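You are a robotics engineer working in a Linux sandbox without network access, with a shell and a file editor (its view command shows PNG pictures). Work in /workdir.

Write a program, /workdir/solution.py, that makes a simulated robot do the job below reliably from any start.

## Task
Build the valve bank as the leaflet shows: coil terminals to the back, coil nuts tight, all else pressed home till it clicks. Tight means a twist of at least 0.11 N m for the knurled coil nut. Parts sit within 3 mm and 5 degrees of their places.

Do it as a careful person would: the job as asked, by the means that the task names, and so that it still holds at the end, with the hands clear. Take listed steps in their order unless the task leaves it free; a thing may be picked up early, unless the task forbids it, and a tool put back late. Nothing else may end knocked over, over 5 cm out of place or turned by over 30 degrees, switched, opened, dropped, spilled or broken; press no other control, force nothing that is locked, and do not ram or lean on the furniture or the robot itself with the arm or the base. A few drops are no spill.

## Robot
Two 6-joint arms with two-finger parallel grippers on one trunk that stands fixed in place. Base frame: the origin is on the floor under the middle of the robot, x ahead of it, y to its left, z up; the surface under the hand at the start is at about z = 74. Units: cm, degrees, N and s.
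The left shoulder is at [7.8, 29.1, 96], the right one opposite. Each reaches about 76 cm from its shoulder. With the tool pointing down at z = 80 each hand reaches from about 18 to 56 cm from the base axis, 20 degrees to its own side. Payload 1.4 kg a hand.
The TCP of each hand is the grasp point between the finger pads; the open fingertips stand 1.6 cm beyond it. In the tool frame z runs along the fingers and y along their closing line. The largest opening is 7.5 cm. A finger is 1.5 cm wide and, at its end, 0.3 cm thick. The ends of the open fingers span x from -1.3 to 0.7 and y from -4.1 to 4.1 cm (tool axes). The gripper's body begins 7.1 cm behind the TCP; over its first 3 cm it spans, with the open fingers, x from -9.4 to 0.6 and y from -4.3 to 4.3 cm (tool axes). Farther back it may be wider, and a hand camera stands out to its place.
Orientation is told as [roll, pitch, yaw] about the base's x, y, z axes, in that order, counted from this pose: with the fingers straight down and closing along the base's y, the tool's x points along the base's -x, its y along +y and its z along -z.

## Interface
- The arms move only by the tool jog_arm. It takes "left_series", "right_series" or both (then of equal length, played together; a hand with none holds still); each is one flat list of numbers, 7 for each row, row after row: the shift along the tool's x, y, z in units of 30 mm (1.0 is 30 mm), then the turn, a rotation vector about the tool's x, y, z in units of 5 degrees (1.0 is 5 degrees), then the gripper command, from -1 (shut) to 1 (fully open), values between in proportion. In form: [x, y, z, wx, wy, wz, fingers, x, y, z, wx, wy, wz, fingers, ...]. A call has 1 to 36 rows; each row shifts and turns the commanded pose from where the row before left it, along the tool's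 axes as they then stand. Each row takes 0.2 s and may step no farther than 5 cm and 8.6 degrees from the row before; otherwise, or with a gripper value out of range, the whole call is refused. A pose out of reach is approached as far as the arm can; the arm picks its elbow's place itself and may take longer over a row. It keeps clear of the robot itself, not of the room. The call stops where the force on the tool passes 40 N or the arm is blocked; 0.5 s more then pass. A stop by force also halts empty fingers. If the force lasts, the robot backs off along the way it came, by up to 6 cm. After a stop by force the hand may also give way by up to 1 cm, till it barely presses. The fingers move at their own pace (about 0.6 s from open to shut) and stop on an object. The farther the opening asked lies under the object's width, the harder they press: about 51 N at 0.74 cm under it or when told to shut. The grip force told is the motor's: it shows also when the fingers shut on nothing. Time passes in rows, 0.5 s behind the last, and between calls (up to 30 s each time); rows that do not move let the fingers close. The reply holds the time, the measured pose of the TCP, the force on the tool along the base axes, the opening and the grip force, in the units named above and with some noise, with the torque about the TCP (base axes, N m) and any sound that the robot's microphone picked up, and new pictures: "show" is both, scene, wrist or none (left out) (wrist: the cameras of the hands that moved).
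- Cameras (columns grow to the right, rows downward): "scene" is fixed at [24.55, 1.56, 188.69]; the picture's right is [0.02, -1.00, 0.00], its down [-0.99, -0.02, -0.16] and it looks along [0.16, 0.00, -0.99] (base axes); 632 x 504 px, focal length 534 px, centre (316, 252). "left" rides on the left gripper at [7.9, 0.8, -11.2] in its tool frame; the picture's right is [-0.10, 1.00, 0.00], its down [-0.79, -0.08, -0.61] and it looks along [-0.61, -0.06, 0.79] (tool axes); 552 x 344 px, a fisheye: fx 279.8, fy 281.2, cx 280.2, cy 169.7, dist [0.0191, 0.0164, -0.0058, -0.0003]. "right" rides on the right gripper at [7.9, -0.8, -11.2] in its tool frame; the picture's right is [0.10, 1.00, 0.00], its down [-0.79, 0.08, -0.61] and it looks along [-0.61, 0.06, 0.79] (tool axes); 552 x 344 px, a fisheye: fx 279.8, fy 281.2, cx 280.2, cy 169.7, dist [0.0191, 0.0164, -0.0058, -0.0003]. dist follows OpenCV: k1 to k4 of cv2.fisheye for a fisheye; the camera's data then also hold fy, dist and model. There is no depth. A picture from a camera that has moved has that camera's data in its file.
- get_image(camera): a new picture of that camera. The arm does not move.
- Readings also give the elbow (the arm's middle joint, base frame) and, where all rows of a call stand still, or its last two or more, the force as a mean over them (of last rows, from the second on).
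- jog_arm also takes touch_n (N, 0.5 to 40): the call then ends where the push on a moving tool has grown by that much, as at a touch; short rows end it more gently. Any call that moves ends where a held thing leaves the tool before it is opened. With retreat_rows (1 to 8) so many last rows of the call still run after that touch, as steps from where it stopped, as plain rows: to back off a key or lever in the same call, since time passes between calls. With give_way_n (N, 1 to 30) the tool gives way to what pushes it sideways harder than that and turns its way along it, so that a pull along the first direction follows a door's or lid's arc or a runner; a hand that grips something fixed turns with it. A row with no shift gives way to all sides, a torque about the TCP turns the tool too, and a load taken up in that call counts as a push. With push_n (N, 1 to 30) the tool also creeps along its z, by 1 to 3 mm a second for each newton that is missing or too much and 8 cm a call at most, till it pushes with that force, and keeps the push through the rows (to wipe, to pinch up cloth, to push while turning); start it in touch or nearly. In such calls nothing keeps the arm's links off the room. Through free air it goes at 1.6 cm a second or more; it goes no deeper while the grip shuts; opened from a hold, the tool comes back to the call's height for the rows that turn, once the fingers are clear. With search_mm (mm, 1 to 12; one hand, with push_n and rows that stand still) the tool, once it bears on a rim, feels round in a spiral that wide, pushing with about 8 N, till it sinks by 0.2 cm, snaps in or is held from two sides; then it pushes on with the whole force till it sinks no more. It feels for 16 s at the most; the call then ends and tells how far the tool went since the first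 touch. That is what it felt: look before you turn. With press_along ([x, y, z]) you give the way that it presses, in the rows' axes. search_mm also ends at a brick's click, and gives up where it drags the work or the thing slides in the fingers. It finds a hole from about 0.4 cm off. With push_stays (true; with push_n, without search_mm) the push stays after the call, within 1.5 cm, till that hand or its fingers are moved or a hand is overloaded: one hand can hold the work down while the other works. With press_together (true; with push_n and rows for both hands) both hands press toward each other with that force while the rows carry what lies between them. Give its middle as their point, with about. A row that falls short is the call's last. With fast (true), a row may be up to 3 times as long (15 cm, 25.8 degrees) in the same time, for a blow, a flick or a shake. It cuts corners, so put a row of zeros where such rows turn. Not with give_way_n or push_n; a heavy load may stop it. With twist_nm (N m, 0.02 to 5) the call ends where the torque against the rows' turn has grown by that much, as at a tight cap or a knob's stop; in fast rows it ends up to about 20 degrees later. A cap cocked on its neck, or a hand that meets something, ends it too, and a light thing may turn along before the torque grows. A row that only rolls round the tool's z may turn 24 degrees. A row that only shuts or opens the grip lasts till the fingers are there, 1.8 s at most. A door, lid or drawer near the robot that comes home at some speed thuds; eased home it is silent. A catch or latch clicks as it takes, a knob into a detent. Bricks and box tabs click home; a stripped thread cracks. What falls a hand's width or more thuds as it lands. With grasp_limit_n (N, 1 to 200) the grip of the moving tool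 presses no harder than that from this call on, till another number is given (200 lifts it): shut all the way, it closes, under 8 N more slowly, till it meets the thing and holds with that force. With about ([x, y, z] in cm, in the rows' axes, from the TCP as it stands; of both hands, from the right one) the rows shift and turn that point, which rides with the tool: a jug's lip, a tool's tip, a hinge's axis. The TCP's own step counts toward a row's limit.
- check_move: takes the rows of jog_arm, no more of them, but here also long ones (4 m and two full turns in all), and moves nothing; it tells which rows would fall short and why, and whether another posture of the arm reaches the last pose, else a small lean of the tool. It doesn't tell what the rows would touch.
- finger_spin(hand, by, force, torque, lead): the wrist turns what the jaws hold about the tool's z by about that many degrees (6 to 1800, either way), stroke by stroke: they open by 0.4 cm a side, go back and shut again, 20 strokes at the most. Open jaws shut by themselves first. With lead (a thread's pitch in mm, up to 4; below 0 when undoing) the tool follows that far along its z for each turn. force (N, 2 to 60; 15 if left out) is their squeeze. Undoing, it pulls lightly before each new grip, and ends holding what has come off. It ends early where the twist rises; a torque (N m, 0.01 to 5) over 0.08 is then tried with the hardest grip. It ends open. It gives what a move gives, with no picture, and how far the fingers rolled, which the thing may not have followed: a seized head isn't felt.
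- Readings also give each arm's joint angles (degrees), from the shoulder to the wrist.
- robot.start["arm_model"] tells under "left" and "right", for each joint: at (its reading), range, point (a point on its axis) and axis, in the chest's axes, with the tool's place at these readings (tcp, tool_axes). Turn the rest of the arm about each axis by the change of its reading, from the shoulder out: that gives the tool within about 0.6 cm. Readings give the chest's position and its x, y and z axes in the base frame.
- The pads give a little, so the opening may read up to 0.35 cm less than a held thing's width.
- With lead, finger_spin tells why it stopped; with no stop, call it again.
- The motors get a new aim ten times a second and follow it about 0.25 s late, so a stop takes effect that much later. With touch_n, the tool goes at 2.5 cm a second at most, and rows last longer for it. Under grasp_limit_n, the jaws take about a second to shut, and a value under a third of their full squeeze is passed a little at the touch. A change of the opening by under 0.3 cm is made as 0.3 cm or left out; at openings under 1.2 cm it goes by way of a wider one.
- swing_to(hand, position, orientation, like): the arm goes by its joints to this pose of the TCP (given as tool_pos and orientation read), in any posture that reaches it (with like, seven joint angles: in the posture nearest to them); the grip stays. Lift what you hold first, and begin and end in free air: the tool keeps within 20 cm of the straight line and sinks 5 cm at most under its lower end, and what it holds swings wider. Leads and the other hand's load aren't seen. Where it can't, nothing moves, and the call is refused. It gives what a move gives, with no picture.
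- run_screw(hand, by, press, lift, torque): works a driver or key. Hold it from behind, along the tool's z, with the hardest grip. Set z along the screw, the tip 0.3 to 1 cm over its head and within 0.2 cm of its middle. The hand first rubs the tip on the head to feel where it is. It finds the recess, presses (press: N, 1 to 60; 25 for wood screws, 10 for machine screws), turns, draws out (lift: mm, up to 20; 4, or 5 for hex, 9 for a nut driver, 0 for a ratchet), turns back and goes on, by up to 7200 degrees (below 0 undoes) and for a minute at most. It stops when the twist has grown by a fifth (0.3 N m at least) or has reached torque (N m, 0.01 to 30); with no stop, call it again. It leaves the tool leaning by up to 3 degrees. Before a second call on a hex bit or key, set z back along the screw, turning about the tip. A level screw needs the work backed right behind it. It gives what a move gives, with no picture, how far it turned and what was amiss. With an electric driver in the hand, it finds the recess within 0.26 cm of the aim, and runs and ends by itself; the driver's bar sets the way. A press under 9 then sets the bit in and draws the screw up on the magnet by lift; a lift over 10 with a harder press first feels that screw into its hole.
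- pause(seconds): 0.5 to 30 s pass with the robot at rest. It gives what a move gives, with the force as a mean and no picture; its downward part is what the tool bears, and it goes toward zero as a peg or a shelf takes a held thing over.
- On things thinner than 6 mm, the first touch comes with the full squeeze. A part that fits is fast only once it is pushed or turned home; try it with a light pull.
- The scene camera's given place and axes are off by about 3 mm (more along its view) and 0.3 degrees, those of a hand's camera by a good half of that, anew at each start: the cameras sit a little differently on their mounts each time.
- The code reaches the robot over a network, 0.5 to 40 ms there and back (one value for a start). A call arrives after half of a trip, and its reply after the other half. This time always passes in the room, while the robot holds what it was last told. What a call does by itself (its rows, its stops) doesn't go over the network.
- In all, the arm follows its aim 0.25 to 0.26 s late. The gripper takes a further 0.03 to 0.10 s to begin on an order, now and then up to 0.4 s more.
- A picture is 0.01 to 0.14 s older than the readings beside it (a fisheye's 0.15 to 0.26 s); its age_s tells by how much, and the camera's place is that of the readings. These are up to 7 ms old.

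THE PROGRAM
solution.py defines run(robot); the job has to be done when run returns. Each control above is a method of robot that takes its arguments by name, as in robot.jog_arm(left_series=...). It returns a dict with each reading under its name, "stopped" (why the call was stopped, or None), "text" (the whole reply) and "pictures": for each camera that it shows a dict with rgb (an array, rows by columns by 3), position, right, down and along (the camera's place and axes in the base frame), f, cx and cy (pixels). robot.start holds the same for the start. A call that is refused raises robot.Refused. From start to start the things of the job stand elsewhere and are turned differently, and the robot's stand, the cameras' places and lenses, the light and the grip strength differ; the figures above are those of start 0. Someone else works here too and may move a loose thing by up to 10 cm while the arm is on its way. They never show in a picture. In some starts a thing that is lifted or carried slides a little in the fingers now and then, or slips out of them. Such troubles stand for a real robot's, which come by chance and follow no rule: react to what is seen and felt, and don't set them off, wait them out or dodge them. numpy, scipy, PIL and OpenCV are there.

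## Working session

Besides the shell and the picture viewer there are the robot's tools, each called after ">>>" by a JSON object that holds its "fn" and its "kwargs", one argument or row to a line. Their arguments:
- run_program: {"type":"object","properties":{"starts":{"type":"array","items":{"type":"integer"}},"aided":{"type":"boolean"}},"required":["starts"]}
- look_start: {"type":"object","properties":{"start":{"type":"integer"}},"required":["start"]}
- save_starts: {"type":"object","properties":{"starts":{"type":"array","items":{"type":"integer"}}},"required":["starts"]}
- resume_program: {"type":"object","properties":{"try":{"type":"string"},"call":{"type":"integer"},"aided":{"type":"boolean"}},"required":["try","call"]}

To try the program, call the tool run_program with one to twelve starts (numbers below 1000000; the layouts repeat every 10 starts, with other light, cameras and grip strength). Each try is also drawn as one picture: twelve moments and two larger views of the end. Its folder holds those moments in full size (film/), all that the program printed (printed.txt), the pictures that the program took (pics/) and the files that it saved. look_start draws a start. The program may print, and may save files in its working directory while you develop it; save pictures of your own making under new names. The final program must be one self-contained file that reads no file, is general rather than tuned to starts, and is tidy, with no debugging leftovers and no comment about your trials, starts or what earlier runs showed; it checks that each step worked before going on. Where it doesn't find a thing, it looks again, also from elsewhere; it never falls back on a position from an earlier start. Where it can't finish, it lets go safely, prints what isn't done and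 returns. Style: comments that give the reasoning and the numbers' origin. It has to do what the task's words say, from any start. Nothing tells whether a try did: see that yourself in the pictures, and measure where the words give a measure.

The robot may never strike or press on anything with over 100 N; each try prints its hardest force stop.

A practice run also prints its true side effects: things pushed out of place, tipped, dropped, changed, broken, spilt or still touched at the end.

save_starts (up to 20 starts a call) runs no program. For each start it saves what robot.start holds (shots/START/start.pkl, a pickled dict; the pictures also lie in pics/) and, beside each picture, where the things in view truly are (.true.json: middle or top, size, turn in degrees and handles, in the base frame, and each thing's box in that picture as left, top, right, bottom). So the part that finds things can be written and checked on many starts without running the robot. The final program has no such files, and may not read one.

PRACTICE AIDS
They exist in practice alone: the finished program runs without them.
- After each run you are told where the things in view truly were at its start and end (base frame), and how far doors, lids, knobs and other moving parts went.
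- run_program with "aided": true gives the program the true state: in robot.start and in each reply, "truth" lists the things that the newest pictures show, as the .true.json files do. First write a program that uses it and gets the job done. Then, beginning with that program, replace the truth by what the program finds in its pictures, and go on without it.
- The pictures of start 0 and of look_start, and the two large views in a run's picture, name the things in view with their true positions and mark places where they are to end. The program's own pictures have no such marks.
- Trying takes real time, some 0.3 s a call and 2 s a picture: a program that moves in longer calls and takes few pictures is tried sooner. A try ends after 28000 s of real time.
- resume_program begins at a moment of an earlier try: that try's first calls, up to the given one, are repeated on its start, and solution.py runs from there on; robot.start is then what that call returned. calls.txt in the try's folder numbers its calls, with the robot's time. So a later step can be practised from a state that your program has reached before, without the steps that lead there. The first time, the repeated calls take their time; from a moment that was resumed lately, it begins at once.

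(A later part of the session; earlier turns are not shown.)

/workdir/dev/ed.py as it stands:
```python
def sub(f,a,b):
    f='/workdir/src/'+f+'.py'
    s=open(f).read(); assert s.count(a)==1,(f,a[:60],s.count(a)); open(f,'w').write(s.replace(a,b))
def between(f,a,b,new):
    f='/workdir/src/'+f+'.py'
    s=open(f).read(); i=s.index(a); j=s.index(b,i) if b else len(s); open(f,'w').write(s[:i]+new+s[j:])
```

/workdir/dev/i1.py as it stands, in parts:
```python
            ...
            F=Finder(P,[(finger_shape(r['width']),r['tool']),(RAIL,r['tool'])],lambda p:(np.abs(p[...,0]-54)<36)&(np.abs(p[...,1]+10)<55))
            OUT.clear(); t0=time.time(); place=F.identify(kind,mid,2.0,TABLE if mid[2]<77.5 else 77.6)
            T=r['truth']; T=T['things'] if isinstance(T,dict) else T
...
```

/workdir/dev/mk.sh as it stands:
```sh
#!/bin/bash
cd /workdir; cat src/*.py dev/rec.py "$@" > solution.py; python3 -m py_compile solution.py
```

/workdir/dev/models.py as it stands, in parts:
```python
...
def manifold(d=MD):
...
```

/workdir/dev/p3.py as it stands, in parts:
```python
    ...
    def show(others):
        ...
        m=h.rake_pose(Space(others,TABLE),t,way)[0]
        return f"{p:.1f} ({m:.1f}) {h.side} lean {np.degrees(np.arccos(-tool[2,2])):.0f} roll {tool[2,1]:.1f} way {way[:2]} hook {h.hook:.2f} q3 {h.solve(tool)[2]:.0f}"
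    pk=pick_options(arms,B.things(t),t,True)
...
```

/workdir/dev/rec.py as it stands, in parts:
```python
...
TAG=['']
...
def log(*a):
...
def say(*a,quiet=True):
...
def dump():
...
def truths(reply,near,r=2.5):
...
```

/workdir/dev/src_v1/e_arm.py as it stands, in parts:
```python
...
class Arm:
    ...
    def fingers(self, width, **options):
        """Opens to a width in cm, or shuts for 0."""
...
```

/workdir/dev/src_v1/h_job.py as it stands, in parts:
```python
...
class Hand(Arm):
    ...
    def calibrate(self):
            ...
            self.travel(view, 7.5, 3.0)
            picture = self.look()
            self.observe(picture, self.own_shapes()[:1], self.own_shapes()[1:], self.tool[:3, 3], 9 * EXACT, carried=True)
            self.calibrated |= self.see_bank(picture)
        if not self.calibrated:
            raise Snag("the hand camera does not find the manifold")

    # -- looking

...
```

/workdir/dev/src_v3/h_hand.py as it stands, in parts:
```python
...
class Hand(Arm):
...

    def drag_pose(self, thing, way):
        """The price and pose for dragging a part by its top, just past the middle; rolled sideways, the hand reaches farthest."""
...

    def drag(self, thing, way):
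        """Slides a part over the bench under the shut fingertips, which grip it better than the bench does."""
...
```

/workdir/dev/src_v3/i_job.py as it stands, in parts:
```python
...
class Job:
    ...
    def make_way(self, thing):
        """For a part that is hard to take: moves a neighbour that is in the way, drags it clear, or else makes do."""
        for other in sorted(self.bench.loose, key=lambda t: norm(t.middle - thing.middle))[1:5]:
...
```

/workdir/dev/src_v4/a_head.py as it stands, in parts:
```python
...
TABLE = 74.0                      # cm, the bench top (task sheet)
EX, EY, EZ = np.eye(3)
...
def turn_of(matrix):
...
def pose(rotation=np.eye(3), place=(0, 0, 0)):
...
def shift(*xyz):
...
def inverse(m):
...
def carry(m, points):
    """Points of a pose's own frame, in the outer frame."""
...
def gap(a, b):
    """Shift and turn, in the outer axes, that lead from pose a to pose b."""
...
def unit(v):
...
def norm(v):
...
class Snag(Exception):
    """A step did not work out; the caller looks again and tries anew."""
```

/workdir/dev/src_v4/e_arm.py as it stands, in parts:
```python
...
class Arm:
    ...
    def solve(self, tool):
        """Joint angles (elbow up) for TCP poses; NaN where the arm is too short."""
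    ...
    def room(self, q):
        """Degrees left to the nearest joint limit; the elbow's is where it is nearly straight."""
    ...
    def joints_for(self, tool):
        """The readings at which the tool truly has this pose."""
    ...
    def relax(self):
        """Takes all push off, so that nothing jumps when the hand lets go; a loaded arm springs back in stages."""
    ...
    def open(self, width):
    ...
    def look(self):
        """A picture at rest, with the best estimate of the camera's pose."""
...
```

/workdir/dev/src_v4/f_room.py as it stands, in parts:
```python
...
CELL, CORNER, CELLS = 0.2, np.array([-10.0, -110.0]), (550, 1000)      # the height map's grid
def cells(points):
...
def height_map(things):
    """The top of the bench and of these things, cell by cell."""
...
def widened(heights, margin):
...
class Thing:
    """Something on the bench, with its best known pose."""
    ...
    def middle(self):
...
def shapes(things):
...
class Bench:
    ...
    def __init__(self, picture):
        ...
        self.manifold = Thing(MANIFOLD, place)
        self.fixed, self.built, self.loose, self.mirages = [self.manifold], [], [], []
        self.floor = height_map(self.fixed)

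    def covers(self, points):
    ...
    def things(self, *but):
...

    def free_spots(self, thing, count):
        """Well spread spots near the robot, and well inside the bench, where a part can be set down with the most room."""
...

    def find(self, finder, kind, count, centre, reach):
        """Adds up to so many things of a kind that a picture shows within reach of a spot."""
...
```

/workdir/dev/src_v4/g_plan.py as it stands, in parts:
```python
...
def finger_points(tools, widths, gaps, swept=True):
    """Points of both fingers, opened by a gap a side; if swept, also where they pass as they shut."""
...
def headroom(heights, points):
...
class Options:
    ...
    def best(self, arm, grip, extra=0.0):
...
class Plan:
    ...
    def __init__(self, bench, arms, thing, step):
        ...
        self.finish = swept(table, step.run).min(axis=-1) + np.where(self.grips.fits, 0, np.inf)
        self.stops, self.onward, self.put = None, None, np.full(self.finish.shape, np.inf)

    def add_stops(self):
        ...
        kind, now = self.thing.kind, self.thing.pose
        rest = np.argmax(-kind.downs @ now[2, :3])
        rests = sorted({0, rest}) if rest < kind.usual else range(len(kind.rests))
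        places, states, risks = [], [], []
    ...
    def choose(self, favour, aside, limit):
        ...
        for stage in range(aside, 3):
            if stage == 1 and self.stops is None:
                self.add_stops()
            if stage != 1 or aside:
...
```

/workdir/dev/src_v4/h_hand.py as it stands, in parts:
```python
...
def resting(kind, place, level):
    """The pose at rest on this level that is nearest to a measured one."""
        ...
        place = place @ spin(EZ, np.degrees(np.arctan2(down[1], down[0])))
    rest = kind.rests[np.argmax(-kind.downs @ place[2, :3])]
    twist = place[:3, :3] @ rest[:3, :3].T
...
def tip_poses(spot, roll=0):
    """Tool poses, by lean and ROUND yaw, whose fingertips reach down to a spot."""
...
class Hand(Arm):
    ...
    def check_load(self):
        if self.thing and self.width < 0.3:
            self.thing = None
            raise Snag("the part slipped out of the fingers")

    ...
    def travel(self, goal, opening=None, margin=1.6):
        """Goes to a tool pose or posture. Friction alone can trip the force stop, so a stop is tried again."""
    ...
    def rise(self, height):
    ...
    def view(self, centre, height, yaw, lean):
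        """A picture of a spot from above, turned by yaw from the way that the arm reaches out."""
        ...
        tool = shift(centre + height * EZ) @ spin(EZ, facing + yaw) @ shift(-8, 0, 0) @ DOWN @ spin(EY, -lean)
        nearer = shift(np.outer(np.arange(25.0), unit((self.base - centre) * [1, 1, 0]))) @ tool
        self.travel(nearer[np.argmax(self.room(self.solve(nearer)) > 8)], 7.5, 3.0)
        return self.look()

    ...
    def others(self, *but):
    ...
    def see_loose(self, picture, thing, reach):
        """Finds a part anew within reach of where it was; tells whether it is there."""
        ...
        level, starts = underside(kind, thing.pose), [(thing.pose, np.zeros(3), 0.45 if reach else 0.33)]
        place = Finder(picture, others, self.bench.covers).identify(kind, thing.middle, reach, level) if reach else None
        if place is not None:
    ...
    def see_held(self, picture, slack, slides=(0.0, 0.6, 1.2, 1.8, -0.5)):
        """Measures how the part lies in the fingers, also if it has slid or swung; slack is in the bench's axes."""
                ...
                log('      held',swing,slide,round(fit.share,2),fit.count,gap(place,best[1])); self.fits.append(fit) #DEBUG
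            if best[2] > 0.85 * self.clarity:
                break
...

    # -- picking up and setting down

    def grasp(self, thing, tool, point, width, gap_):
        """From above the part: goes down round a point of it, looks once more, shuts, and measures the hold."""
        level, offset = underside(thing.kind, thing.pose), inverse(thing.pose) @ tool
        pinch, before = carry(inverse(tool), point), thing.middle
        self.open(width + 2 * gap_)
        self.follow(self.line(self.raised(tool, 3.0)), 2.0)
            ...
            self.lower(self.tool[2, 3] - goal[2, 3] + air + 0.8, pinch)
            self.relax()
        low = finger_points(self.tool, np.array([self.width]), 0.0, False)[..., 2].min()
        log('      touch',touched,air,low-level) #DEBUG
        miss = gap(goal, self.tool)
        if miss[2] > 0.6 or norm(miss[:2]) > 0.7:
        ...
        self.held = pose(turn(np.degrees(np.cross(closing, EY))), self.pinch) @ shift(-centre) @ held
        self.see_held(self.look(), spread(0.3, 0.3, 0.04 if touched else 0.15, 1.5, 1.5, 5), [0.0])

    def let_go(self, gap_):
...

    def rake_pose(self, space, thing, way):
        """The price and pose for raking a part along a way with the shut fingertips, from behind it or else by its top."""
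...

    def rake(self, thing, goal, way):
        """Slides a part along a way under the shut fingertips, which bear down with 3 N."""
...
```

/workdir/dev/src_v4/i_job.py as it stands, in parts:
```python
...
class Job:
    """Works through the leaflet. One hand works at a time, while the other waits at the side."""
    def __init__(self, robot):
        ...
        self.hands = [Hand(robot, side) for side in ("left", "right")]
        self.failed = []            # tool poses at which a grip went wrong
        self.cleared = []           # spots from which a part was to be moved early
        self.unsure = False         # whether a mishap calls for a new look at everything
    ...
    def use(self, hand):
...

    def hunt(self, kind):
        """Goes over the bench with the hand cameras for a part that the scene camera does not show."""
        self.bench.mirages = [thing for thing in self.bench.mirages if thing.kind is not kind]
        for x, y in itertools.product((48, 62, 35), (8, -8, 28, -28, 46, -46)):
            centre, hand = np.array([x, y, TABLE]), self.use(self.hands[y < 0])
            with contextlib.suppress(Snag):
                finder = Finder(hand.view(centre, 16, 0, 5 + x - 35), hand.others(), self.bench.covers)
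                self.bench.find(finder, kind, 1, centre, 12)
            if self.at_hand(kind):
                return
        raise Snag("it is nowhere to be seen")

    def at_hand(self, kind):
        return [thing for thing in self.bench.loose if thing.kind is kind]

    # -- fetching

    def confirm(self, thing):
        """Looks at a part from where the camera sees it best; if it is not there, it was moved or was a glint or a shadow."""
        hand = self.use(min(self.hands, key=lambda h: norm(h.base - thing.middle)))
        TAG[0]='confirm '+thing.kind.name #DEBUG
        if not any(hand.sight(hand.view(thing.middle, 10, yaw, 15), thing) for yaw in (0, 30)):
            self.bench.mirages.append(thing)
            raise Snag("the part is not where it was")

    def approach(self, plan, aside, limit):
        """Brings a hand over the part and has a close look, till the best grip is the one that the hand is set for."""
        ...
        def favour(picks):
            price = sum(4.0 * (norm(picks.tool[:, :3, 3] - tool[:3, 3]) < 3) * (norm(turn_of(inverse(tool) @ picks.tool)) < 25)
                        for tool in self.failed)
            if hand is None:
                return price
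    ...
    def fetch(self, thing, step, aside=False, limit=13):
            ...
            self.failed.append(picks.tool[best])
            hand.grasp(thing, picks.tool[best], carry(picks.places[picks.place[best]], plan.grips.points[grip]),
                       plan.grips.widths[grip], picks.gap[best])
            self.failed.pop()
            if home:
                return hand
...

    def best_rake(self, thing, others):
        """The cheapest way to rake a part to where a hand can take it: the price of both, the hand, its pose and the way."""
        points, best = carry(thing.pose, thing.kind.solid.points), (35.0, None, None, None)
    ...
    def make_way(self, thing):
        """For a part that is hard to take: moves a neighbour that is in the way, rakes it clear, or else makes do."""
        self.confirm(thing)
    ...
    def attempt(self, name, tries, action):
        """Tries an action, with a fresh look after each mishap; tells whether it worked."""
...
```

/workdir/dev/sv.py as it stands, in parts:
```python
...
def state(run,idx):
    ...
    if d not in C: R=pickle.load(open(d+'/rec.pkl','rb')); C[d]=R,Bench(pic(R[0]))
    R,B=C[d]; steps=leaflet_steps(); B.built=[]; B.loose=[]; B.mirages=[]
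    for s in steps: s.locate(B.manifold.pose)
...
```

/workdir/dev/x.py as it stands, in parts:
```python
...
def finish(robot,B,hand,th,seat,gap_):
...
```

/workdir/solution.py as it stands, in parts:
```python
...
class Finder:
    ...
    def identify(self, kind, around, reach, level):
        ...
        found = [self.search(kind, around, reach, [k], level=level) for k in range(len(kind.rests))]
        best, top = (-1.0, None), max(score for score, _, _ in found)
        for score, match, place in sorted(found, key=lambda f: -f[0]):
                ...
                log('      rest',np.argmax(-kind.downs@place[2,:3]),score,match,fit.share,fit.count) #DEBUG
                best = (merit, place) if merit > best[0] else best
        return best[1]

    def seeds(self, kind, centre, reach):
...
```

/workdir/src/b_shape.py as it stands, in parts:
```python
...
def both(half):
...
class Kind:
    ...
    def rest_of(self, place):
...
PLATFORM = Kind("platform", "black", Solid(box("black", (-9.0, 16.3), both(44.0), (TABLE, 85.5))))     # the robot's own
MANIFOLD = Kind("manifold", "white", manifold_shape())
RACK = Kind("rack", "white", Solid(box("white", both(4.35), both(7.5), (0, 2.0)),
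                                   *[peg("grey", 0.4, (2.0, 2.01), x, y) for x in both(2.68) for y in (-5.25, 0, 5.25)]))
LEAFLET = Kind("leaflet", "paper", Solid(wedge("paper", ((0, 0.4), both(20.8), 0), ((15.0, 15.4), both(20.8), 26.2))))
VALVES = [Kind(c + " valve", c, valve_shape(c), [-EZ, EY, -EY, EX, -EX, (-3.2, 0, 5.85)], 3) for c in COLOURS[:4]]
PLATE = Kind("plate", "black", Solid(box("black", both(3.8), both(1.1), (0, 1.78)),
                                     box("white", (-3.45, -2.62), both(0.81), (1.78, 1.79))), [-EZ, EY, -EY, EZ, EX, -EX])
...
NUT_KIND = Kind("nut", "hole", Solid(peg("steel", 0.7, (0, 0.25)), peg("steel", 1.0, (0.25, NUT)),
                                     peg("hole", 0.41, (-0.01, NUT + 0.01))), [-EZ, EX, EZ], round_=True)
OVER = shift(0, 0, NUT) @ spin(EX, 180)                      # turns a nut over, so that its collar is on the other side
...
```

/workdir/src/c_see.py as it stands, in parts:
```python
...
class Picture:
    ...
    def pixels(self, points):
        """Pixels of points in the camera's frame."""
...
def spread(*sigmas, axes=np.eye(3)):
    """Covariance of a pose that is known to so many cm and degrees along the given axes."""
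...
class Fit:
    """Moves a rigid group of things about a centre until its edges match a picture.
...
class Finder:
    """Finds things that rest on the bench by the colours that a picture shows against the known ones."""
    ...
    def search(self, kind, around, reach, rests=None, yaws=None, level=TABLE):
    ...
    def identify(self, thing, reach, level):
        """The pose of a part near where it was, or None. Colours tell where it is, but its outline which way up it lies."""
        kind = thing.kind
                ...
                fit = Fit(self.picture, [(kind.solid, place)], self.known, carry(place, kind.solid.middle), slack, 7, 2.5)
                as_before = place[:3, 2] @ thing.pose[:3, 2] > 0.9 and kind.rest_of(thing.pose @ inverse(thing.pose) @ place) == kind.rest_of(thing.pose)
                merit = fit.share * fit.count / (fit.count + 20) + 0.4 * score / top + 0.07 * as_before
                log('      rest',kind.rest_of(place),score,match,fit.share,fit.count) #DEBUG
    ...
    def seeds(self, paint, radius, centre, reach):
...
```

```bash
cd /workdir; PYTHONPATH=dev python3 - <<'E'
from ed import *
sub('c_see','''                as_before = place[:3, 2] @ thing.pose[:3, 2] > 0.9 and kind.rest_of(thing.pose @ inverse(thing.pose) @ place) == kind.rest_of(thing.pose)
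''','''                as_before = kind.rest_of(place) == kind.rest_of(thing.pose)
''')
sub('f_room','''        self.fixed, self.built, self.loose, self.mirages = [self.manifold], [], [], []
        self.floor = height_map(self.fixed)
''','''        self.fixed, self.built, self.loose = [self.manifold], [], []
        self.floor = height_map(self.fixed)
        self.mirages = []           # parts that a close look did not bear out
        self.failed = []            # tool poses at which a grip or a drag went wrong
''')
sub('f_room','''    def free_spots(''','''    def at_hand(self, kind):
        return [thing for thing in self.loose if thing.kind is kind]

    def is_new(self, thing):
        return all(norm(t.middle - thing.middle) > 1.7 for t in self.things() + self.mirages if t.kind is thing.kind)

    def shunned(self, tools):
        """A price for tool poses like those that went wrong before."""
        return sum(4.0 * (norm(tools[:, :3, 3] - tool[:3, 3]) < 3) * (norm(turn_of(inverse(tool) @ tools)) < 25) for tool in self.failed)

    def free_spots(''')
between('f_room','    def find(self',None,'''    def find(self, finder, kind, count, centre, reach, least):
        """Adds up to so many things of a kind that a picture shows within reach of a spot, with the least match."""
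        spots = finder.seeds(kind.paint, kind.solid.radius, centre, reach)[:5 * count + 2]
        found = [self.search(finder, kind, spot, 1 + kind.solid.radius / 3) for spot in spots]
        for _, match, place in sorted(found, key=lambda f: -f[0]):
            thing = Thing(kind, place)
            # The bank's shaded channels and glints mimic parts with a match of up to 1.5.
            if count and match > (least if kind is RACK or self.floor[cells(thing.middle)] == TABLE else 1.7) and self.is_new(thing):
                log('   found',kind.name,thing.middle,round(match,2),kind.rest_of(place)) #DEBUG
                slack = spread(0.3, 0.3, 0.01, 0.01, 0.01, 4)
                thing.pose = Fit(finder.picture, shapes([thing]), finder.known, thing.middle, slack, 4, 1.5).motion @ place
                (self.fixed if kind is RACK else self.loose).append(thing)
                count -= 1

    def survey(self, picture, wanted):
        """Finds the leaflet, the rack and the wanted kinds anew: clear and big ones first, so that they explain their pixels."""
        centre, before = self.manifold.pose[:3, 3] + [4, 0, 0], self.loose
        self.finder = finder = Finder(picture, shapes([self.manifold] + self.built), self.covers)
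        leaflet = finder.search(LEAFLET, centre + [24, 0, 0], 16, yaws=np.arange(-12, 13, 3))[2]
        self.fixed, self.loose = [self.manifold, Thing(LEAFLET, leaflet), Thing(PLATFORM, np.eye(4))], []
        finder.known = shapes(self.things())
        self.find(finder, RACK, 1, centre, 60, 0.35)
        self.floor = height_map([t for t in self.fixed + self.built if t.kind in (MANIFOLD, RACK, PLATE, *VALVES)])
        for least, kind in itertools.product((1.25, 0.35), sorted(dict.fromkeys(wanted), key=lambda k: -k.bulk)):
            # Rather than a faint match, take a part that was seen here before and has not been missed since.
            for thing in before if least < 1 else []:
                if thing.kind is kind and len(self.at_hand(kind)) < wanted.count(kind) and self.is_new(thing):
                    log('   found',kind.name,thing.middle,'kept',kind.rest_of(thing.pose)) #DEBUG
                    self.loose.append(thing)
            finder.known = shapes(self.things())
            if len(self.at_hand(kind)) < wanted.count(kind):
                self.find(finder, kind, wanted.count(kind) - len(self.at_hand(kind)), centre, 60, least)
        finder.known = shapes(self.things())

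    def suspects(self, kind):
        """Spots where the last survey shows something like a part: a list for the open bench, and one for the rest."""
        paint = "steel" if kind is NUT_KIND else kind.paint             # a nut on its edge shows no hole
        spots = self.finder.seeds(paint, kind.solid.radius, self.manifold.pose[:3, 3] + [4, 0, 0], 60)
        taken = widened(height_map(self.things()), 0.8) > TABLE
        return [[spot for spot in spots if taken[cells(spot)] == near][:6] for near in (False, True)]
''')
sub('f_room',"        self.floor = height_map(self.fixed)\n","        self.finder, self.floor = finder, height_map(self.fixed)\n")
# ---- plan
sub('g_plan','''        self.stops, self.onward, self.put = None, None, np.full(self.finish.shape, np.inf)
''','''        self.rests, self.stops, self.onward, self.put = [], None, None, np.full(self.finish.shape, np.inf)
''')
sub('g_plan','''        rest = np.argmax(-kind.downs @ now[2, :3])
        rests = sorted(''','''        rest = kind.rest_of(now)
        self.put[:] = np.inf
        self.rests = rests = sorted(''')
sub('g_plan','''            if stage == 1 and self.stops is None:
''','''            if stage == 1 and self.thing.kind.rest_of(self.thing.pose) not in self.rests:
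''')
# ---- hand
sub('h_hand','kind.rests[np.argmax(-kind.downs @ place[2, :3])]','kind.rests[kind.rest_of(place)]')
sub('h_hand','''        nearer = shift(np.outer(np.arange(25.0), unit((self.base - centre) * [1, 1, 0]))) @ tool
        self.travel(nearer[np.argmax(self.room(self.solve(nearer)) > 8)], 7.5, 3.0)
''','''        nearer = self.joints_for(shift(np.outer(np.arange(35.0), unit((self.base - centre) * [1, 1, 0]))) @ tool)
        self.travel(nearer[np.argmax((self.room(nearer) > 8) & (nearer[:, 2] > 45))], 7.5, 3.0)
''')
sub('h_hand','.identify(kind, thing.middle, reach, level)','.identify(thing, reach, level)')
sub('h_hand','''            self.thing = None
            raise Snag("the part slipped out of the fingers")''','''            self.bench.loose.remove(self.thing)
            self.thing = None
            raise Snag("the part slipped out of the fingers")''')
sub('h_hand','''    # -- picking up and setting down
''','''    def see_collar(self, picture):
        """Tells whether a nut's collar, which has to face down, is on the side that was thought; it shows best in the fingers."""
        fits = [Fit(picture, [(NUT_KIND.solid, self.tool @ held)], self.others()[:-1], carry(self.tool, self.pinch),
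                    spread(0.15, 0.04, 0.2, 0.5, 3, 0.5, axes=self.tool), 8, 2) for held in (self.held, self.held @ OVER)]
        log('      collar',fits[0].share,fits[1].share) #DEBUG
        return fits[1].share < max(fits[0].share + 0.05, 0.4)

    # -- picking up and setting down
''')
sub('h_hand','''        """From above the part: goes down round a point of it, looks once more, shuts, and measures the hold."""''',
'''        """From above the part: goes down round a point of it, looks once more, shuts, and measures the hold.

        Tells whether it holds the part as planned.
        """''')
sub('h_hand','''        self.see_held(self.look(), spread(0.3, 0.3, 0.04 if touched else 0.15, 1.5, 1.5, 5), [0.0])
''','''        picture = self.look()
        self.see_held(picture, spread(0.3, 0.3, 0.04 if touched else 0.15, 1.5, 1.5, 5), [0.0])
        if thing.kind is NUT_KIND and not self.see_collar(picture):
            thing.pose = resting(NUT_KIND, self.tool @ self.held @ OVER, level)
            self.let_go(gap_)
        return self.thing is not None
''')
sub('h_hand','if best[2] > 0.85 * self.clarity:','if best[2] > 0.78 * self.clarity:')
between('h_hand','    def rake_pose(','    def rake(self','''    def drag_pose(self, space, thing, way):
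        """The price and pose for dragging a part along a way with the shut fingertips on its top."""
        kind, heights, ahead = thing.kind, height_map([thing]), unit(way)
        # The pull shifts the part's load forward, so the tips bear on it a little behind its middle.
        centre = np.r_[CORNER + CELL * np.array(ndimage.center_of_mass(heights - TABLE)), TABLE]
        spot = centre - min(0.17 * kind.solid.radius, 0.6) * ahead
        # Rolled sideways, the hand can lean more and so reaches farthest.
        tools = np.vstack([tip_poses(spot, roll) for roll in (0, 60, -60, 90, -90)]).reshape(-1, 4, 4)
        corners = carry(tools, [(x, y, 1.6) for x in (0.58, -0.8) for y in both(0.3)])
        bearing = np.exp((TABLE - corners[..., 2:]) / 0.1)
        tools[:, :3, 3] += spot - (corners * bearing).sum(axis=1) / bearing.sum(axis=1)
        tools[:, 2, 3] -= headroom(widened(heights, 0.2), finger_points(tools, np.zeros(len(tools)), 0.0))
        prices = self.prices(space, np.array([shift(share * way) @ tools for share in np.linspace(0, 1, 5)]), 0.0, 0.0).max(axis=0)
        prices += 3 * np.abs(tools[:, :3, 2] @ np.cross(ahead, EZ)) + self.bench.shunned(tools)
        # A round part that lies on its side follows only along its axis.
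        return prices.min() + 12 * kind.round * abs(np.cross(thing.pose[:3, 2], ahead)[2]), tools[prices.argmin()]

''')
sub('h_hand','    def rake(self, thing, goal, way):','    def drag(self, thing, goal, way):')
sub('h_hand','''        self.relax()
        self.rise(3.0)

    # -- fitting''','''        self.bench.failed.append(goal)
        thing.pose = shift((self.tool - goal)[:3, 3] * [1, 1, 0]) @ thing.pose
        self.relax()
        self.rise(3.0)

    # -- fitting''')
# ---- job
s=open('/workdir/src/i_job.py').read()
s=s.replace('        self.failed = []            # tool poses at which a grip went wrong\n','').replace('self.failed','self.bench.failed').replace('self.at_hand(','self.bench.at_hand(')
s=s.replace('best_rake','best_drag').replace('rake_pose','drag_pose').replace('.rake(','.drag(').replace('way to rake a part','way to drag a part').replace('rakes it clear','drags it clear')
open('/workdir/src/i_job.py','w').write(s)
between('i_job','    def hunt(','    # -- fetching','''    def hunt(self, kind):
        """Seeks a part that the scene camera does not show clearly with the hand cameras.

        First come the likely spots on the open bench, then all of the bench, then the spots on and by other things.
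        """
        bench, (x, y, _) = self.bench, self.bench.manifold.middle
        bench.mirages = [thing for thing in bench.mirages if thing.kind is not kind]
        likely, doubtful = [[(spot, 2.5, 0) for spot in spots] for spots in bench.suspects(kind)]
        # The strip right behind the bank shows only from the side.
        behind = [(np.array([x + 8, y + 9 * side, TABLE]), 10, -75 * side) for side in (1, -1)]
        grid = [(np.array([ahead, across, TABLE]), 12, 0) for ahead in (48, 62, 35) for across in (8, -8, 28, -28, 46, -46)]
        for spot, reach, yaw in likely + behind + grid + doubtful:
            hand = self.use(min(self.hands, key=lambda h: norm(h.base - spot)))
            TAG[0]='hunt '+kind.name #DEBUG
            with contextlib.suppress(Snag):
                picture = hand.view(spot, 9 + reach / 2, yaw, 10)
                finder, level = Finder(picture, hand.others(), bench.covers), bench.floor[cells(spot)] if reach < 3 else TABLE
                spots = [spot] if reach < 3 else [s for p in (kind.paint, "steel") for s in finder.seeds(p, kind.solid.radius, spot, reach)[:2]]
                for near in spots:
                    thing = Thing(kind, shift(near[0], near[1], level) @ kind.rests[0])
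                    if hand.see_loose(picture, thing, 2.5, 0.5):
                        say('== hunted',kind.name,thing.middle,kind.rest_of(thing.pose)) #DEBUG
                        return bench.loose.append(thing)
        raise Snag("it is nowhere to be seen")

''')
sub('i_job','''            price = sum(4.0 * (norm(picks.tool[:, :3, 3] - tool[:3, 3]) < 3) * (norm(turn_of(inverse(tool) @ picks.tool)) < 25)
                        for tool in self.bench.failed)
''','''            price = self.bench.shunned(picks.tool)
''')
sub('i_job','''            hand.grasp(thing, picks.tool[best], carry(picks.places[picks.place[best]], plan.grips.points[grip]),
                       plan.grips.widths[grip], picks.gap[best])
            self.bench.failed.pop()
''','''            point = carry(picks.places[picks.place[best]], plan.grips.points[grip])
            holds = hand.grasp(thing, picks.tool[best], point, plan.grips.widths[grip], picks.gap[best])
            self.bench.failed.pop()
            if not holds:
                continue
''')
E
sed -n '/def see_loose/,/def sight/p' src/h_hand.py
```

```text
    def see_loose(self, picture, thing, reach):
        """Finds a part anew within reach of where it was; tells whether it is there."""
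        kind, others = thing.kind, self.others(thing)
        level, starts = underside(kind, thing.pose), [(thing.pose, np.zeros(3), 0.45 if reach else 0.33)]
        place = Finder(picture, others, self.bench.covers).identify(thing, reach, level) if reach else None
        if place is not None:
            guess = (carry(place, kind.solid.middle) - thing.middle) * [1, 1, 0]
            log('      find',kind.name,guess,np.argmax(-kind.downs@place[2,:3])) #DEBUG
            # A part that lies about where it was thought serves as a landmark for the arm.
            found = (shift(-guess) @ place, guess, 0.38) if norm(guess) < 1.2 else (place, guess * 1e-6, 0.38)
            # Seen from low down, colours may mislead; then the outline is sought where the part was.
            starts.insert(0, found)
        for place, guess, least in starts:
            fit = self.observe(picture, [(kind.solid, place)], others, carry(place, kind.solid.middle), LOOSE, guess, least=least)
            if fit is not None:
                thing.pose = resting(kind, fit.motion @ place, level)
                return True
        return False

    def sight(self, picture, thing):
```

```bash
cd /workdir; PYTHONPATH=dev python3 - <<'E'
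from ed import *
sub('c_see','''        """The pose of a part near where it was, or None. Colours tell where it is, but its outline which way up it lies."""''',
'''        """The pose of a part near where it was (or None), and the share of its outline that shows there.

        Colours tell where it is, but the outline which way up it lies.
        """''')
sub('c_see','best, top = (-1.0, None), max(','best, top = (-1.0, None, 0.0), max(')
sub('c_see','''                best = (merit, place) if merit > best[0] else best
        return best[1]
''','''                best = (merit, place, fit.share) if merit > best[0] else best
        return best[1:]
''')
sub('h_hand','.identify(thing, reach, level) if reach else None','.identify(thing, reach, level)[0] if reach else None')
sub('f_room','''    def is_new(self, thing):
        return all(norm(t.middle - thing.middle) > 1.7 for t in self.things() + self.mirages if t.kind is thing.kind)
''','''    def is_new(self, thing, chances=1):
        """Whether no such part is known here, nor has been looked for in vain so often."""
        known, missed = [sum(t.kind is thing.kind and norm(t.middle - thing.middle) < 1.7 for t in things)
                         for things in (self.things(), self.mirages)]
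        return not known and missed < chances
''')
sub('i_job','''        bench.mirages = [thing for thing in bench.mirages if thing.kind is not kind]
''','')
sub('i_job','''                    thing = Thing(kind, shift(near[0], near[1], level) @ kind.rests[0])
                    if hand.see_loose(picture, thing, 2.5, 0.5):
                        say('== hunted',kind.name,thing.middle,kind.rest_of(thing.pose)) #DEBUG
                        return bench.loose.append(thing)
        raise''','''                    place, share = finder.identify(Thing(kind, shift(near[0], near[1], level) @ kind.rests[0]), 2.5, level)
                    if share > 0.4 and bench.is_new(Thing(kind, place), 2):
                        say('== hunted',kind.name,place[:3,3],kind.rest_of(place),share) #DEBUG
                        return bench.loose.append(Thing(kind, place))
        bench.mirages = [thing for thing in bench.mirages if thing.kind is not kind]
        raise''')
E
dev/mk.sh; python3 dev/undef.py solution.py; cd dev; A=1 python3 sv.py 024_start0:0 024_start0:156 024_start0:216 024_start1:0 024_start1:157 024_start8:0 024_start9:0; sed -i 's/F.identify(kind,mid,2.0,TABLE if mid\[2\]<77.5 else 77.6)/F.identify(Thing(kind,shift(mid[0],mid[1],TABLE)@kind.rests[0]),2.0,TABLE if mid[2]<77.5 else 77.6)[0]/' i1.py; sed -i 's/best_rake/best_drag/g; s/rake_pose/drag_pose/; s/ hook {h.hook:.2f}//' p3.py; sed -i 's/B.built=\[\]$/B.built=[]; B.failed=[]; B.mirages=[]/' p1.py; python3 p3.py 1,67.6,-9.3 8,70.7,-55.9 7,69,-57.4
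```

```text
undefined set()
unknown self attrs {'STEP'}
unused set()
024_start0:0 10.3 rack [ 53.6 -35.1  75. ] 2.68 r0 | blue v [48.3 27.7 77. ] 2.76 r0 | green  [33.5 29.3 75.1] 2.98 r1 | yellow [62.5  1.8 75.1] 2.76 r1 | orange [72.1 32.3 75.1] 2.52 r1 | gauge [ 33.5 -27.4  76.1] 1.98 r0 | plate [43.4 39.6 74.9] 1.97 r0 | coil [64.3 10.7 75.3] 4.22 r0 | coil [60.4 26.6 75.3] 3.9 r0 | coil [44.8 21.6 75.3] 3.72 r0 | coil [54.1 42.9 75.3] 2.69 r0 | silenc [ 60.8 -38.   74.9] 2.25 r0 | silenc [ 63.3 -26.   74.9] 1.97 r0 | nipple [ 42.2 -25.6  74.9] 2.18 r0 | nut [ 59.  -19.2  74.6] 3.9 r0 | nut [ 42.3 -47.   74.6] 2.97 r0 | nut [ 36.9 -35.   74.6] 3.08 r0 | nut [ 26.9 -32.1  74.6] 2.97 r0 | stoppe [ 62.2 -32.4  74.6] 2.79 r0 | stoppe [ 38.6 -30.6  74.6] 2.76 r0
024_start0:156 3.5 rack [ 53.6 -35.1  75. ] 2.57 r0 | gauge [ 33.5 -27.4  76.1] 1.87 r0 | silenc [ 60.8 -38.   74.9] 2.03 r0 | silenc [ 63.3 -26.   74.9] 1.67 r0 | nipple [ 42.2 -25.6  74.9] 2.11 r0 | nut [ 42.3 -47.   74.6] 2.86 r0 | nut [ 36.9 -35.   74.6] 2.94 r0 | nut [ 26.9 -32.1  74.6] 2.74 r0 | stoppe [ 62.2 -32.4  74.6] 2.72 r0 | stoppe [ 38.6 -30.6  74.6] 2.67 r0
024_start0:216 3.5 rack [ 53.6 -35.1  75. ] 2.58 r0 | gauge [ 33.5 -27.4  76.1] 1.87 r0 | silenc [ 60.8 -38.   74.9] 2.04 r0 | silenc [ 63.3 -26.   74.9] 1.54 r0 | nipple [ 42.2 -25.6  74.9] 2.29 r0 | nut [ 42.3 -47.   74.6] 2.72 r0 | stoppe [ 62.2 -32.4  74.6] 2.72 r0 | stoppe [ 38.6 -30.6  74.6] 2.66 r0
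024_start1:0 10.2 rack [ 58.5 -34.   75. ] 3.18 r0 | blue v [38. 21. 77.] 3.14 r0 | green  [43.3 48.8 75.1] 2.68 r1 | yellow [65.9 14.8 75.1] 2.86 r1 | orange [56.7 51.  75.1] 2.28 r1 | gauge [ 42.3 -16.5  76.1] 2.58 r0 | plate [66.9 -2.6 74.9] 2.25 r0 | coil [56.9 27.9 75.3] 4.38 r0 | coil [49.1 23.2 75.3] 4.51 r0 | coil [50.9 27.9 75.3] 4.53 r0 | coil [50.6 37.4 75.3] 4.28 r0 | silenc [ 68.5 -25.2  74.9] 2.06 r0 | silenc [ 44.7 -26.2  74.9] 1.75 r0 | nipple [ 71.7 -35.7  74.9] 2.32 r0 | nut [67.2 -9.1 74.6] 2.61 r0 | nut [ 28.5 -10.5  74.6] 2.71 r0 | nut [ 36.6 -31.5  74.6] 2.33 r0 | nut [41.5 -5.2 74.6] 2.61 r0 | stoppe [ 37.2 -45.6  74.6] 2.64 r0 | stoppe [ 50.5 -27.   74.6] 2.39 r0
024_start1:157 3.5 rack [ 58.5 -34.   75. ] 3.0 r0 | gauge [ 42.3 -16.5  76.1] 2.52 r0 | silenc [ 68.5 -25.2  74.9] 1.58 r0 | silenc [ 44.7 -26.2  74.9] 1.48 r0 | nipple [ 33.  -18.6  74.9] 2.26 r0 | nut [ 36.6 -31.5  74.6] 2.01 r0 | stoppe [ 37.2 -45.6  74.6] 2.57 r0 | stoppe [ 50.5 -27.   74.6] 2.71 r0
024_start8:0 12.6 rack [ 53.6 -49.6  75. ] 2.55 r0 | blue v [63.5 20.4 75.1] 1.96 r1 | green  [45.6 34.1 75.1] 1.92 r1 | yellow [30.4 -7.  75.1] 2.68 r1 | orange [28.7 28.7 75.1] 2.57 r1 | gauge [ 57.9 -33.5  76.1] 2.28 r0 | plate [68.3  6.5 74.9] 2.67 r0 | coil [57.2  6.8 75.3] 3.92 r0 | coil [61.1 11.6 75.3] 3.73 r0 | coil [49.6 13.  75.3] 2.99 r0 | coil [44.1 20.6 75.3] 2.42 r0 | silenc [ 37.6 -23.5  74.9] 1.69 r0 | nipple [ 33.  -56.3  74.9] 1.93 r0 | nut [ 39.7 -28.3  74.6] 1.57 r0 | nut [ 38.6 -18.1  74.6] 1.63 r0 | stoppe [ 54.6 -63.4  74.6] 2.53 r0 | stoppe [ 63.2 -55.7  74.6] 2.44 r0 | silenc [ 38.8 -56.5  74.9] 1.24 r0 | nut [ 70.3 -55.9  74.6] 1.17 r0 | nut [ 39.2 -64.   74.6] 1.1 r0
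024_start9:0 10.4 rack [ 55.  -49.8  75. ] 3.25 r0 | blue v [48.2  9.3 77. ] 3.34 r0 | green  [49.9 25.4 75.1] 2.71 r1 | yellow [ 62.7 -18.9  75.1] 2.28 r1 | orange [32.4 27.6 75.1] 2.43 r1 | gauge [ 37.  -58.   76.1] 2.64 r0 | plate [72.4 26.3 74.9] 2.57 r0 | coil [56.7  9.9 75.3] 4.07 r0 | coil [44.1 14.4 75.3] 4.36 r0 | coil [59.9  1.2 75.3] 3.84 r0 | coil [41.6 25.9 75.3] 3.41 r0 | silenc [ 42.4 -33.2  74.9] 2.27 r0 | silenc [ 39.2 -38.1  74.9] 1.55 r0 | nipple [ 36.4 -24.   74.9] 2.35 r0 | nut [ 61.7 -27.8  74.6] 2.76 r0 | nut [ 48.2 -69.6  74.6] 2.45 r0 | nut [ 34.9 -32.7  74.6] 2.4 r0 | nut [ 42.5 -50.1  74.6] 2.16 r0 | stoppe [ 41.9 -28.5  74.6] 2.93 r0 | stoppe [ 63.9 -35.5  74.6] 2.6 r0
L 1 nut [67.2 -9.1 74.6] pick 9.8 8.6 5.6 (0.8) right lean 40 roll -0.6 way [-4.5 -7.8] q3 49 4.1
L 8 nut [ 70.3 -55.9  74.6] pick inf 99.0 7.4 (0.7) right lean 45 roll 0.7 way [-7.8  4.5] q3 49 5.2
L 7 stopper [ 69.  -57.4  74.6] pick inf 99.0 9.7 (3.5) right lean 45 roll 0.7 way [-7.8  4.5] q3 54 6.2
```

```bash
cd /workdir; cat > dev/e31.py <<'E'

def build(self):
    self.attempt("survey", 3, self.survey)
    for hand in self.hands[::-1]: self.use(hand)
    far=sorted(self.bench.loose,key=lambda t:-min(norm((t.middle-h.base)[:2]) for h in self.hands)-8*(t.kind is NUT_KIND))[:5]
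    for kind,mid in [(t.kind,t.middle) for t in far]:
        def act():
            thing=min(self.bench.at_hand(kind),key=lambda t:norm(t.middle-mid))
            self.confirm(thing)
            price,hand,tool,way=self.best_drag(thing,self.bench.things(thing))
            if hand is None: return print(kind.name,mid,'no drag')
            a=thing.middle; t0=truths(hand.reply,a,2); TAG[0]='drag'
            self.use(hand).drag(thing,tool,way); b=thing.middle
            self.survey()
            n=min(self.bench.at_hand(kind),key=lambda t:norm(t.middle-b))
            print(kind.name,a[:2].round(1),'way',way[:2].round(1),'lean',round(np.degrees(np.arccos(-tool[2,2]))),'roll',tool[2,1].round(1),'hand moved',(b-a)[:2].round(1),'part moved',(n.middle-a)[:2].round(1),'rest',kind.rest_of(n.pose))
        self.attempt(kind.name,1,act); dump()
Job.build=build
E
dev/mk.sh dev/e31.py
```

```text
(no output)
```

>>> {"fn": "run_program", "kwargs": {
  "starts": [1,7,8,4],
  "aided": true
}}

```text
start 1: the program ran to its end; ended at 367 s after 141 calls; force stops 0; side effects: none; picture: runs/025_start1/film.png
truly, at the start (base frame, cm): plug-on coil middle [51.1, 37.2, 75.3], turned -59.0 degrees; plug-on coil middle [49.6, 23.0, 75.3], turned -101.0 degrees; plug-on coil middle [51.2, 27.8, 75.3], turned -88.0 degrees; plug-on coil middle [57.3, 27.7, 75.3], turned -87.0 degrees; blue bank valve middle [38.6, 20.8, 77.0], turned -72.0 degrees; green bank valve middle [43.5, 48.5, 75.1], turned -34.0 degrees; yellow bank valve middle [66.5, 14.7, 75.1], turned -155.0 degrees; orange bank valve middle [57.2, 50.7, 75.1], turned 97.0 degrees; knurled coil nut middle [37.1, -31.8, 74.6], turned -110.0 degrees; knurled coil nut middle [42.1, -5.5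, 74.6], turned 158.0 degrees; knurled coil nut middle [29.0, -10.7, 74.6], turned 91.0 degrees; knurled coil nut middle [67.6, -9.3, 74.6], turned 73.0 degrees; blanking plate middle [67.2, -2.7, 74.9], turned -137.0 degrees; port stopper middle [37.6, -46.0, 74.6], turned -17.0 degrees; port stopper middle [50.9, -27.1, 74.6], turned 141.0 degrees; push-in gauge middle [42.8, -16.8, 76.1], turned -178.0 degrees
truly, at the end (base frame, cm): plug-on coil middle [51.1, 37.2, 75.3], turned -59.0 degrees; plug-on coil middle [49.6, 23.0, 75.3], turned -101.0 degrees; plug-on coil middle [51.2, 27.8, 75.3], turned -88.0 degrees; plug-on coil middle [65.5, 25.0, 75.3], turned -86.0 degrees; blue bank valve middle [38.6, 20.8, 77.0], turned -72.0 degrees; green bank valve middle [43.5, 48.5, 75.1], turned -34.0 degrees; yellow bank valve middle [65.7, 15.7, 75.1], turned -157.0 degrees; orange bank valve middle [57.2, 50.7, 75.1], turned 97.0 degrees; knurled coil nut middle [37.1, -31.8, 74.6], turned -110.0 degrees; knurled coil nut middle [42.1, -5.5, 74.6], turned 158.0 degrees; knurled coil nut middle [29.0, -10.7, 74.6], turned 91.0 degrees; knurled coil nut middle [66.3, -9.9, 75.1], turned 101.0 degrees; blanking plate middle [64.1, 3.5, 74.9], turned -136.0 degrees; port stopper middle [37.6, -46.0, 74.6], turned -17.0 degrees; port stopper middle [50.9, -27.1, 74.6], turned 141.0 degrees; push-in gauge middle [42.8, -16.8, 76.1], turned -178.0 degrees
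nut [67.  -9.2] way [-4.5 -7.8] lean 40 roll -0.6 hand moved [-5.4 -6.7] part moved [-5.4 -6.7] rest 0
plate [66.6 -2.7] way [-4.5  7.8] lean 40 roll 0.6 hand moved [-3.2  6.8] part moved [-3.   6.4] rest 0
nipple [ 71.5 -35.8] way [-4.3  2.5] lean 45 roll 0.6 hand moved [-5.2  1.7] part moved [2.9 7.2] rest 0
silencer [ 68.4 -25.4] way [-5.  0.] lean 40 roll 0.6 hand moved [-5.9  0.3] part moved [-2.6 -5.5] rest 0
yellow valve [65.8 14.9] way [-4.5  7.8] lean 30 roll 0.4 hand moved [-5.9  7. ] part moved [-0.7  1.1] rest 1
Not done: blue valve, green valve, yellow valve, orange valve, plate, coil on the blue valve, coil on the green valve, coil on the yellow valve, coil on the orange valve, nut on the blue valve, nut on the green valve, nut on the yellow valve, nut on the orange valve, stopper in the yellow valve, stopper in the orange valve, back silencer, front silencer, gauge, nipple

start 7: the program ran to its end; ended at 351 s after 133 calls; force stops 0; side effects: none; picture: runs/025_start7/film.png
truly, at the start (base frame, cm): plug-on coil middle [66.7, 18.8, 75.3], turned -96.0 degrees; plug-on coil middle [64.9, 12.3, 75.3], turned -94.0 degrees; plug-on coil middle [52.3, 15.1, 75.3], turned -108.0 degrees; plug-on coil middle [60.4, -5.4, 75.3], turned -53.0 degrees; blue bank valve middle [38.1, 9.2, 77.0], turned -67.0 degrees; green bank valve middle [45.8, 32.3, 75.1], turned 88.0 degrees; yellow bank valve middle [73.0, 10.4, 75.1], turned 22.0 degrees; orange bank valve middle [75.8, 24.8, 75.1], turned 165.0 degrees; knurled coil nut middle [44.9, -38.5, 74.6], turned 45.0 degrees; knurled coil nut middle [57.5, -36.1, 74.6], turned -45.0 degrees; knurled coil nut middle [33.0, -54.9, 74.6], turned 104.0 degrees; knurled coil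 nut middle [38.9, -38.7, 74.6], turned -142.0 degrees; blanking plate middle [61.5, -18.4, 74.9], turned -63.0 degrees; port stopper middle [64.2, -41.4, 74.6], turned -115.0 degrees; port stopper middle [69.4, -57.6, 74.6], turned -12.0 degrees; push-in gauge middle [41.6, -31.8, 76.1], turned -174.0 degrees
truly, at the end (base frame, cm): plug-on coil middle [65.0, 21.3, 75.3], turned -95.0 degrees; plug-on coil middle [63.2, 14.5, 75.3], turned -96.0 degrees; plug-on coil middle [52.3, 15.1, 75.3], turned -108.0 degrees; plug-on coil middle [60.4, -5.4, 75.3], turned -53.0 degrees; blue bank valve middle [38.1, 9.2, 77.0], turned -67.0 degrees; green bank valve middle [45.8, 32.3, 75.1], turned 88.0 degrees; yellow bank valve middle [73.0, 10.4, 75.1], turned 23.0 degrees; orange bank valve middle [75.7, 24.8, 75.1], turned 166.0 degrees; knurled coil nut middle [44.9, -38.5, 74.6], turned 45.0 degrees; knurled coil nut middle [57.5, -36.1, 74.6], turned -45.0 degrees; knurled coil nut middle [33.0, -54.9, 74.6], turned 104.0 degrees; knurled coil nut middle [38.9, -38.7, 74.6], turned -142.0 degrees; blanking plate middle [61.5, -18.4, 74.9], turned -63.0 degrees; port stopper middle [64.2, -41.4, 74.6], turned -115.0 degrees; port stopper middle [65.7, -55.9, 74.6], turned -15.0 degrees; push-in gauge middle [41.6, -31.8, 76.1], turned -174.0 degrees
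orange valve [75.1 24.9] way [-9.  0.] lean 50 roll -0.8 hand moved [-10.   -0.2] part moved [ 0.1 -0.1] rest 1
yellow valve [72.3 10.4] way [-7.8 -4.5] lean 55 roll -0.7 hand moved [-8.1 -2.9] part moved [0.1 0. ] rest 1
stopper [ 68.9 -57.5] way [-4.3  2.5] lean 45 roll 0.7 hand moved [-4.2  2.1] part moved [-3.7  1.8] rest 0
coil [66.  18.9] way [-2.5  4.3] lean 30 roll 0.4 hand moved [-2.4  3.2] part moved [-1.6  2.4] rest 0
coil [64.3 12.3] way [-2.5  4.3] lean 30 roll 0.4 hand moved [-2.5  3. ] part moved [-1.6  2.3] rest 0
Not done: blue valve, green valve, yellow valve, orange valve, plate, coil on the blue valve, coil on the green valve, coil on the yellow valve, coil on the orange valve, nut on the blue valve, nut on the green valve, nut on the yellow valve, nut on the orange valve, stopper in the yellow valve, stopper in the orange valve, back silencer, front silencer, gauge, nipple

start 8: the program ran to its end; ended at 340 s after 126 calls; force stops 0; side effects: none; picture: runs/025_start8/film.png
truly, at the start (base frame, cm): plug-on coil middle [44.2, 21.0, 75.3], turned 136.0 degrees; plug-on coil middle [49.8, 13.5, 75.3], turned 78.0 degrees; plug-on coil middle [61.6, 12.0, 75.3], turned -91.0 degrees; plug-on coil middle [57.8, 7.3, 75.3], turned -83.0 degrees; blue bank valve middle [64.1, 21.0, 75.1], turned -26.0 degrees; green bank valve middle [45.8, 34.8, 75.1], turned 166.0 degrees; yellow bank valve middle [30.7, -6.7, 75.1], turned -76.0 degrees; orange bank valve middle [29.0, 29.4, 75.1], turned -15.0 degrees; knurled coil nut middle [39.0, -17.9, 74.6], turned 80.0 degrees; knurled coil nut middle [39.6, -64.1, 74.6], turned 138.0 degrees; knurled coil nut middle [40.0, -28.2, 74.6], turned -110.0 degrees; knurled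 coil nut middle [70.7, -55.9, 74.6], turned -69.0 degrees; blanking plate middle [68.9, 7.2, 74.9], turned 176.0 degrees; port stopper middle [55.1, -63.4, 74.6], turned -9.0 degrees; port stopper middle [63.6, -55.7, 74.6], turned -21.0 degrees; push-in gauge middle [58.3, -33.3, 76.1], turned 57.0 degrees
truly, at the end (base frame, cm): plug-on coil middle [44.2, 21.0, 75.3], turned 136.0 degrees; plug-on coil middle [49.8, 13.5, 75.3], turned 78.0 degrees; plug-on coil middle [61.6, 12.0, 75.3], turned -91.0 degrees; plug-on coil middle [57.8, 7.3, 75.3], turned -83.0 degrees; blue bank valve middle [63.6, 21.0, 75.1], turned -25.0 degrees; green bank valve middle [45.8, 34.8, 75.1], turned 166.0 degrees; yellow bank valve middle [30.7, -6.7, 75.1], turned -76.0 degrees; orange bank valve middle [29.0, 29.4, 75.1], turned -15.0 degrees; knurled coil nut middle [39.0, -17.9, 74.6], turned 80.0 degrees; knurled coil nut middle [39.6, -64.1, 74.6], turned 138.0 degrees; knurled coil nut middle [40.0, -28.2, 74.6], turned -110.0 degrees; knurled coil nut middle [70.9, -56.0, 74.6], turned -50.0 degrees; blanking plate middle [66.1, 7.9, 75.1], turned -17.0 degrees; port stopper middle [48.5, -66.7, 74.7], turned -84.0 degrees; port stopper middle [63.2, -56.3, 74.6], turned 83.0 degrees; push-in gauge middle [58.3, -33.3, 76.1], turned 57.0 degrees
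nut [ 70.3 -56. ] way [-7.8  4.5] lean 50 roll 0.8 hand moved [-8.1  4. ] part moved [-8.1  4. ] rest 0
plate [68.3  6.9] way [-4.3  2.5] lean 45 roll 0.7 hand moved [-4.7  2. ] part moved [-2.7  0.5] rest 0
stopper [ 63.4 -55.8] way [-4.3 -2.5] lean 40 roll -0.6 hand moved [-3.7 -0.9] part moved [-0.6 -0.6] rest 0
stopper [ 54.7 -63.6] way [-5.  0.] lean 30 roll -0.4 hand moved [-4.2  0.8] part moved [-6.7 -3.2] rest 0
blue valve [63.5 20.7] way [-9.  0.] lean 30 roll -0.4 hand moved [-10.6   0.5] part moved [-0.3 -0.2] rest 1
Not done: blue valve, green valve, yellow valve, orange valve, plate, coil on the blue valve, coil on the green valve, coil on the yellow valve, coil on the orange valve, nut on the blue valve, nut on the green valve, nut on the yellow valve, nut on the orange valve, stopper in the yellow valve, stopper in the orange valve, back silencer, front silencer, gauge, nipple

start 4: the program ran to its end; ended at 347 s after 128 calls; force stops 0; side effects: none; picture: runs/025_start4/film.png
truly, at the start (base frame, cm): plug-on coil middle [45.2, 43.1, 75.3], turned 35.0 degrees; plug-on coil middle [66.7, 24.1, 75.3], turned -80.0 degrees; plug-on coil middle [54.3, 24.9, 75.3], turned -68.0 degrees; plug-on coil middle [51.1, 18.0, 75.3], turned -108.0 degrees; blue bank valve middle [45.4, 24.6, 77.0], turned -105.0 degrees; green bank valve middle [33.8, 33.7, 75.1], turned 0.0 degrees; yellow bank valve middle [32.7, 11.6, 75.1], turned -121.0 degrees; orange bank valve middle [66.5, 39.1, 75.1], turned 45.0 degrees; knurled coil nut middle [69.8, -45.7, 74.6], turned -45.0 degrees; knurled coil nut middle [40.4, -34.6, 74.6], turned -14.0 degrees; knurled coil nut middle [62.8, -34.0, 74.6], turned -153.0 degrees; knurled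 coil nut middle [39.2, -16.8, 74.6], turned 49.0 degrees; blanking plate middle [62.1, 12.9, 74.9], turned -71.0 degrees; port stopper middle [67.7, -34.6, 74.6], turned 73.0 degrees; port stopper middle [60.8, -52.8, 74.6], turned 131.0 degrees; push-in gauge middle [45.8, -56.0, 76.1], turned -168.0 degrees
truly, at the end (base frame, cm): plug-on coil middle [45.2, 43.1, 75.3], turned 35.0 degrees; plug-on coil middle [66.7, 24.1, 75.3], turned -80.0 degrees; plug-on coil middle [54.3, 24.9, 75.3], turned -68.0 degrees; plug-on coil middle [51.1, 18.0, 75.3], turned -108.0 degrees; blue bank valve middle [45.4, 24.6, 77.0], turned -105.0 degrees; green bank valve middle [33.8, 33.7, 75.1], turned 0.0 degrees; yellow bank valve middle [32.7, 11.6, 75.1], turned -121.0 degrees; orange bank valve middle [65.3, 39.5, 75.1], turned 45.0 degrees; knurled coil nut middle [67.8, -45.3, 74.6], turned -43.0 degrees; knurled coil nut middle [40.4, -34.6, 74.6], turned -14.0 degrees; knurled coil nut middle [67.9, -27.4, 74.6], turned 165.0 degrees; knurled coil nut middle [39.2, -16.8, 74.6], turned 49.0 degrees; blanking plate middle [62.1, 12.9, 74.9], turned -71.0 degrees; port stopper middle [65.0, -35.2, 74.6], turned 144.0 degrees; port stopper middle [60.8, -52.8, 74.6], turned 131.0 degrees; push-in gauge middle [45.8, -56.0, 76.1], turned -168.0 degrees
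nut [ 69.7 -46.2] way [-9.  0.] lean 40 roll -0.6 hand moved [-9.2  0.7] part moved [-2.   0.4] rest 0
nut [ 62.6 -34.5] way [-2.5  4.3] lean 20 roll 0.3 hand moved [-2.9  2.8] part moved [5.2 6.7] rest 0
stopper [ 67.5 -35.1] way [-2.5 -4.3] lean 30 roll -0.4 hand moved [-2.6 -3.3] part moved [-2.7 -0.5] rest 0
silencer [61.5 -4.1] way [-4.3 -2.5] lean 35 roll -0.5 hand moved [-3.8 -2.4] part moved [-3.3 -1.4] rest 0
orange valve [66.  38.6] way [-4.3  2.5] lean 40 roll 0.6 hand moved [-4.5  1.4] part moved [-1.2  0.4] rest 1
Not done: blue valve, green valve, yellow valve, orange valve, plate, coil on the blue valve, coil on the green valve, coil on the yellow valve, coil on the orange valve, nut on the blue valve, nut on the green valve, nut on the yellow valve, nut on the orange valve, stopper in the yellow valve, stopper in the orange valve, back silencer, front silencer, gauge, nipple
```

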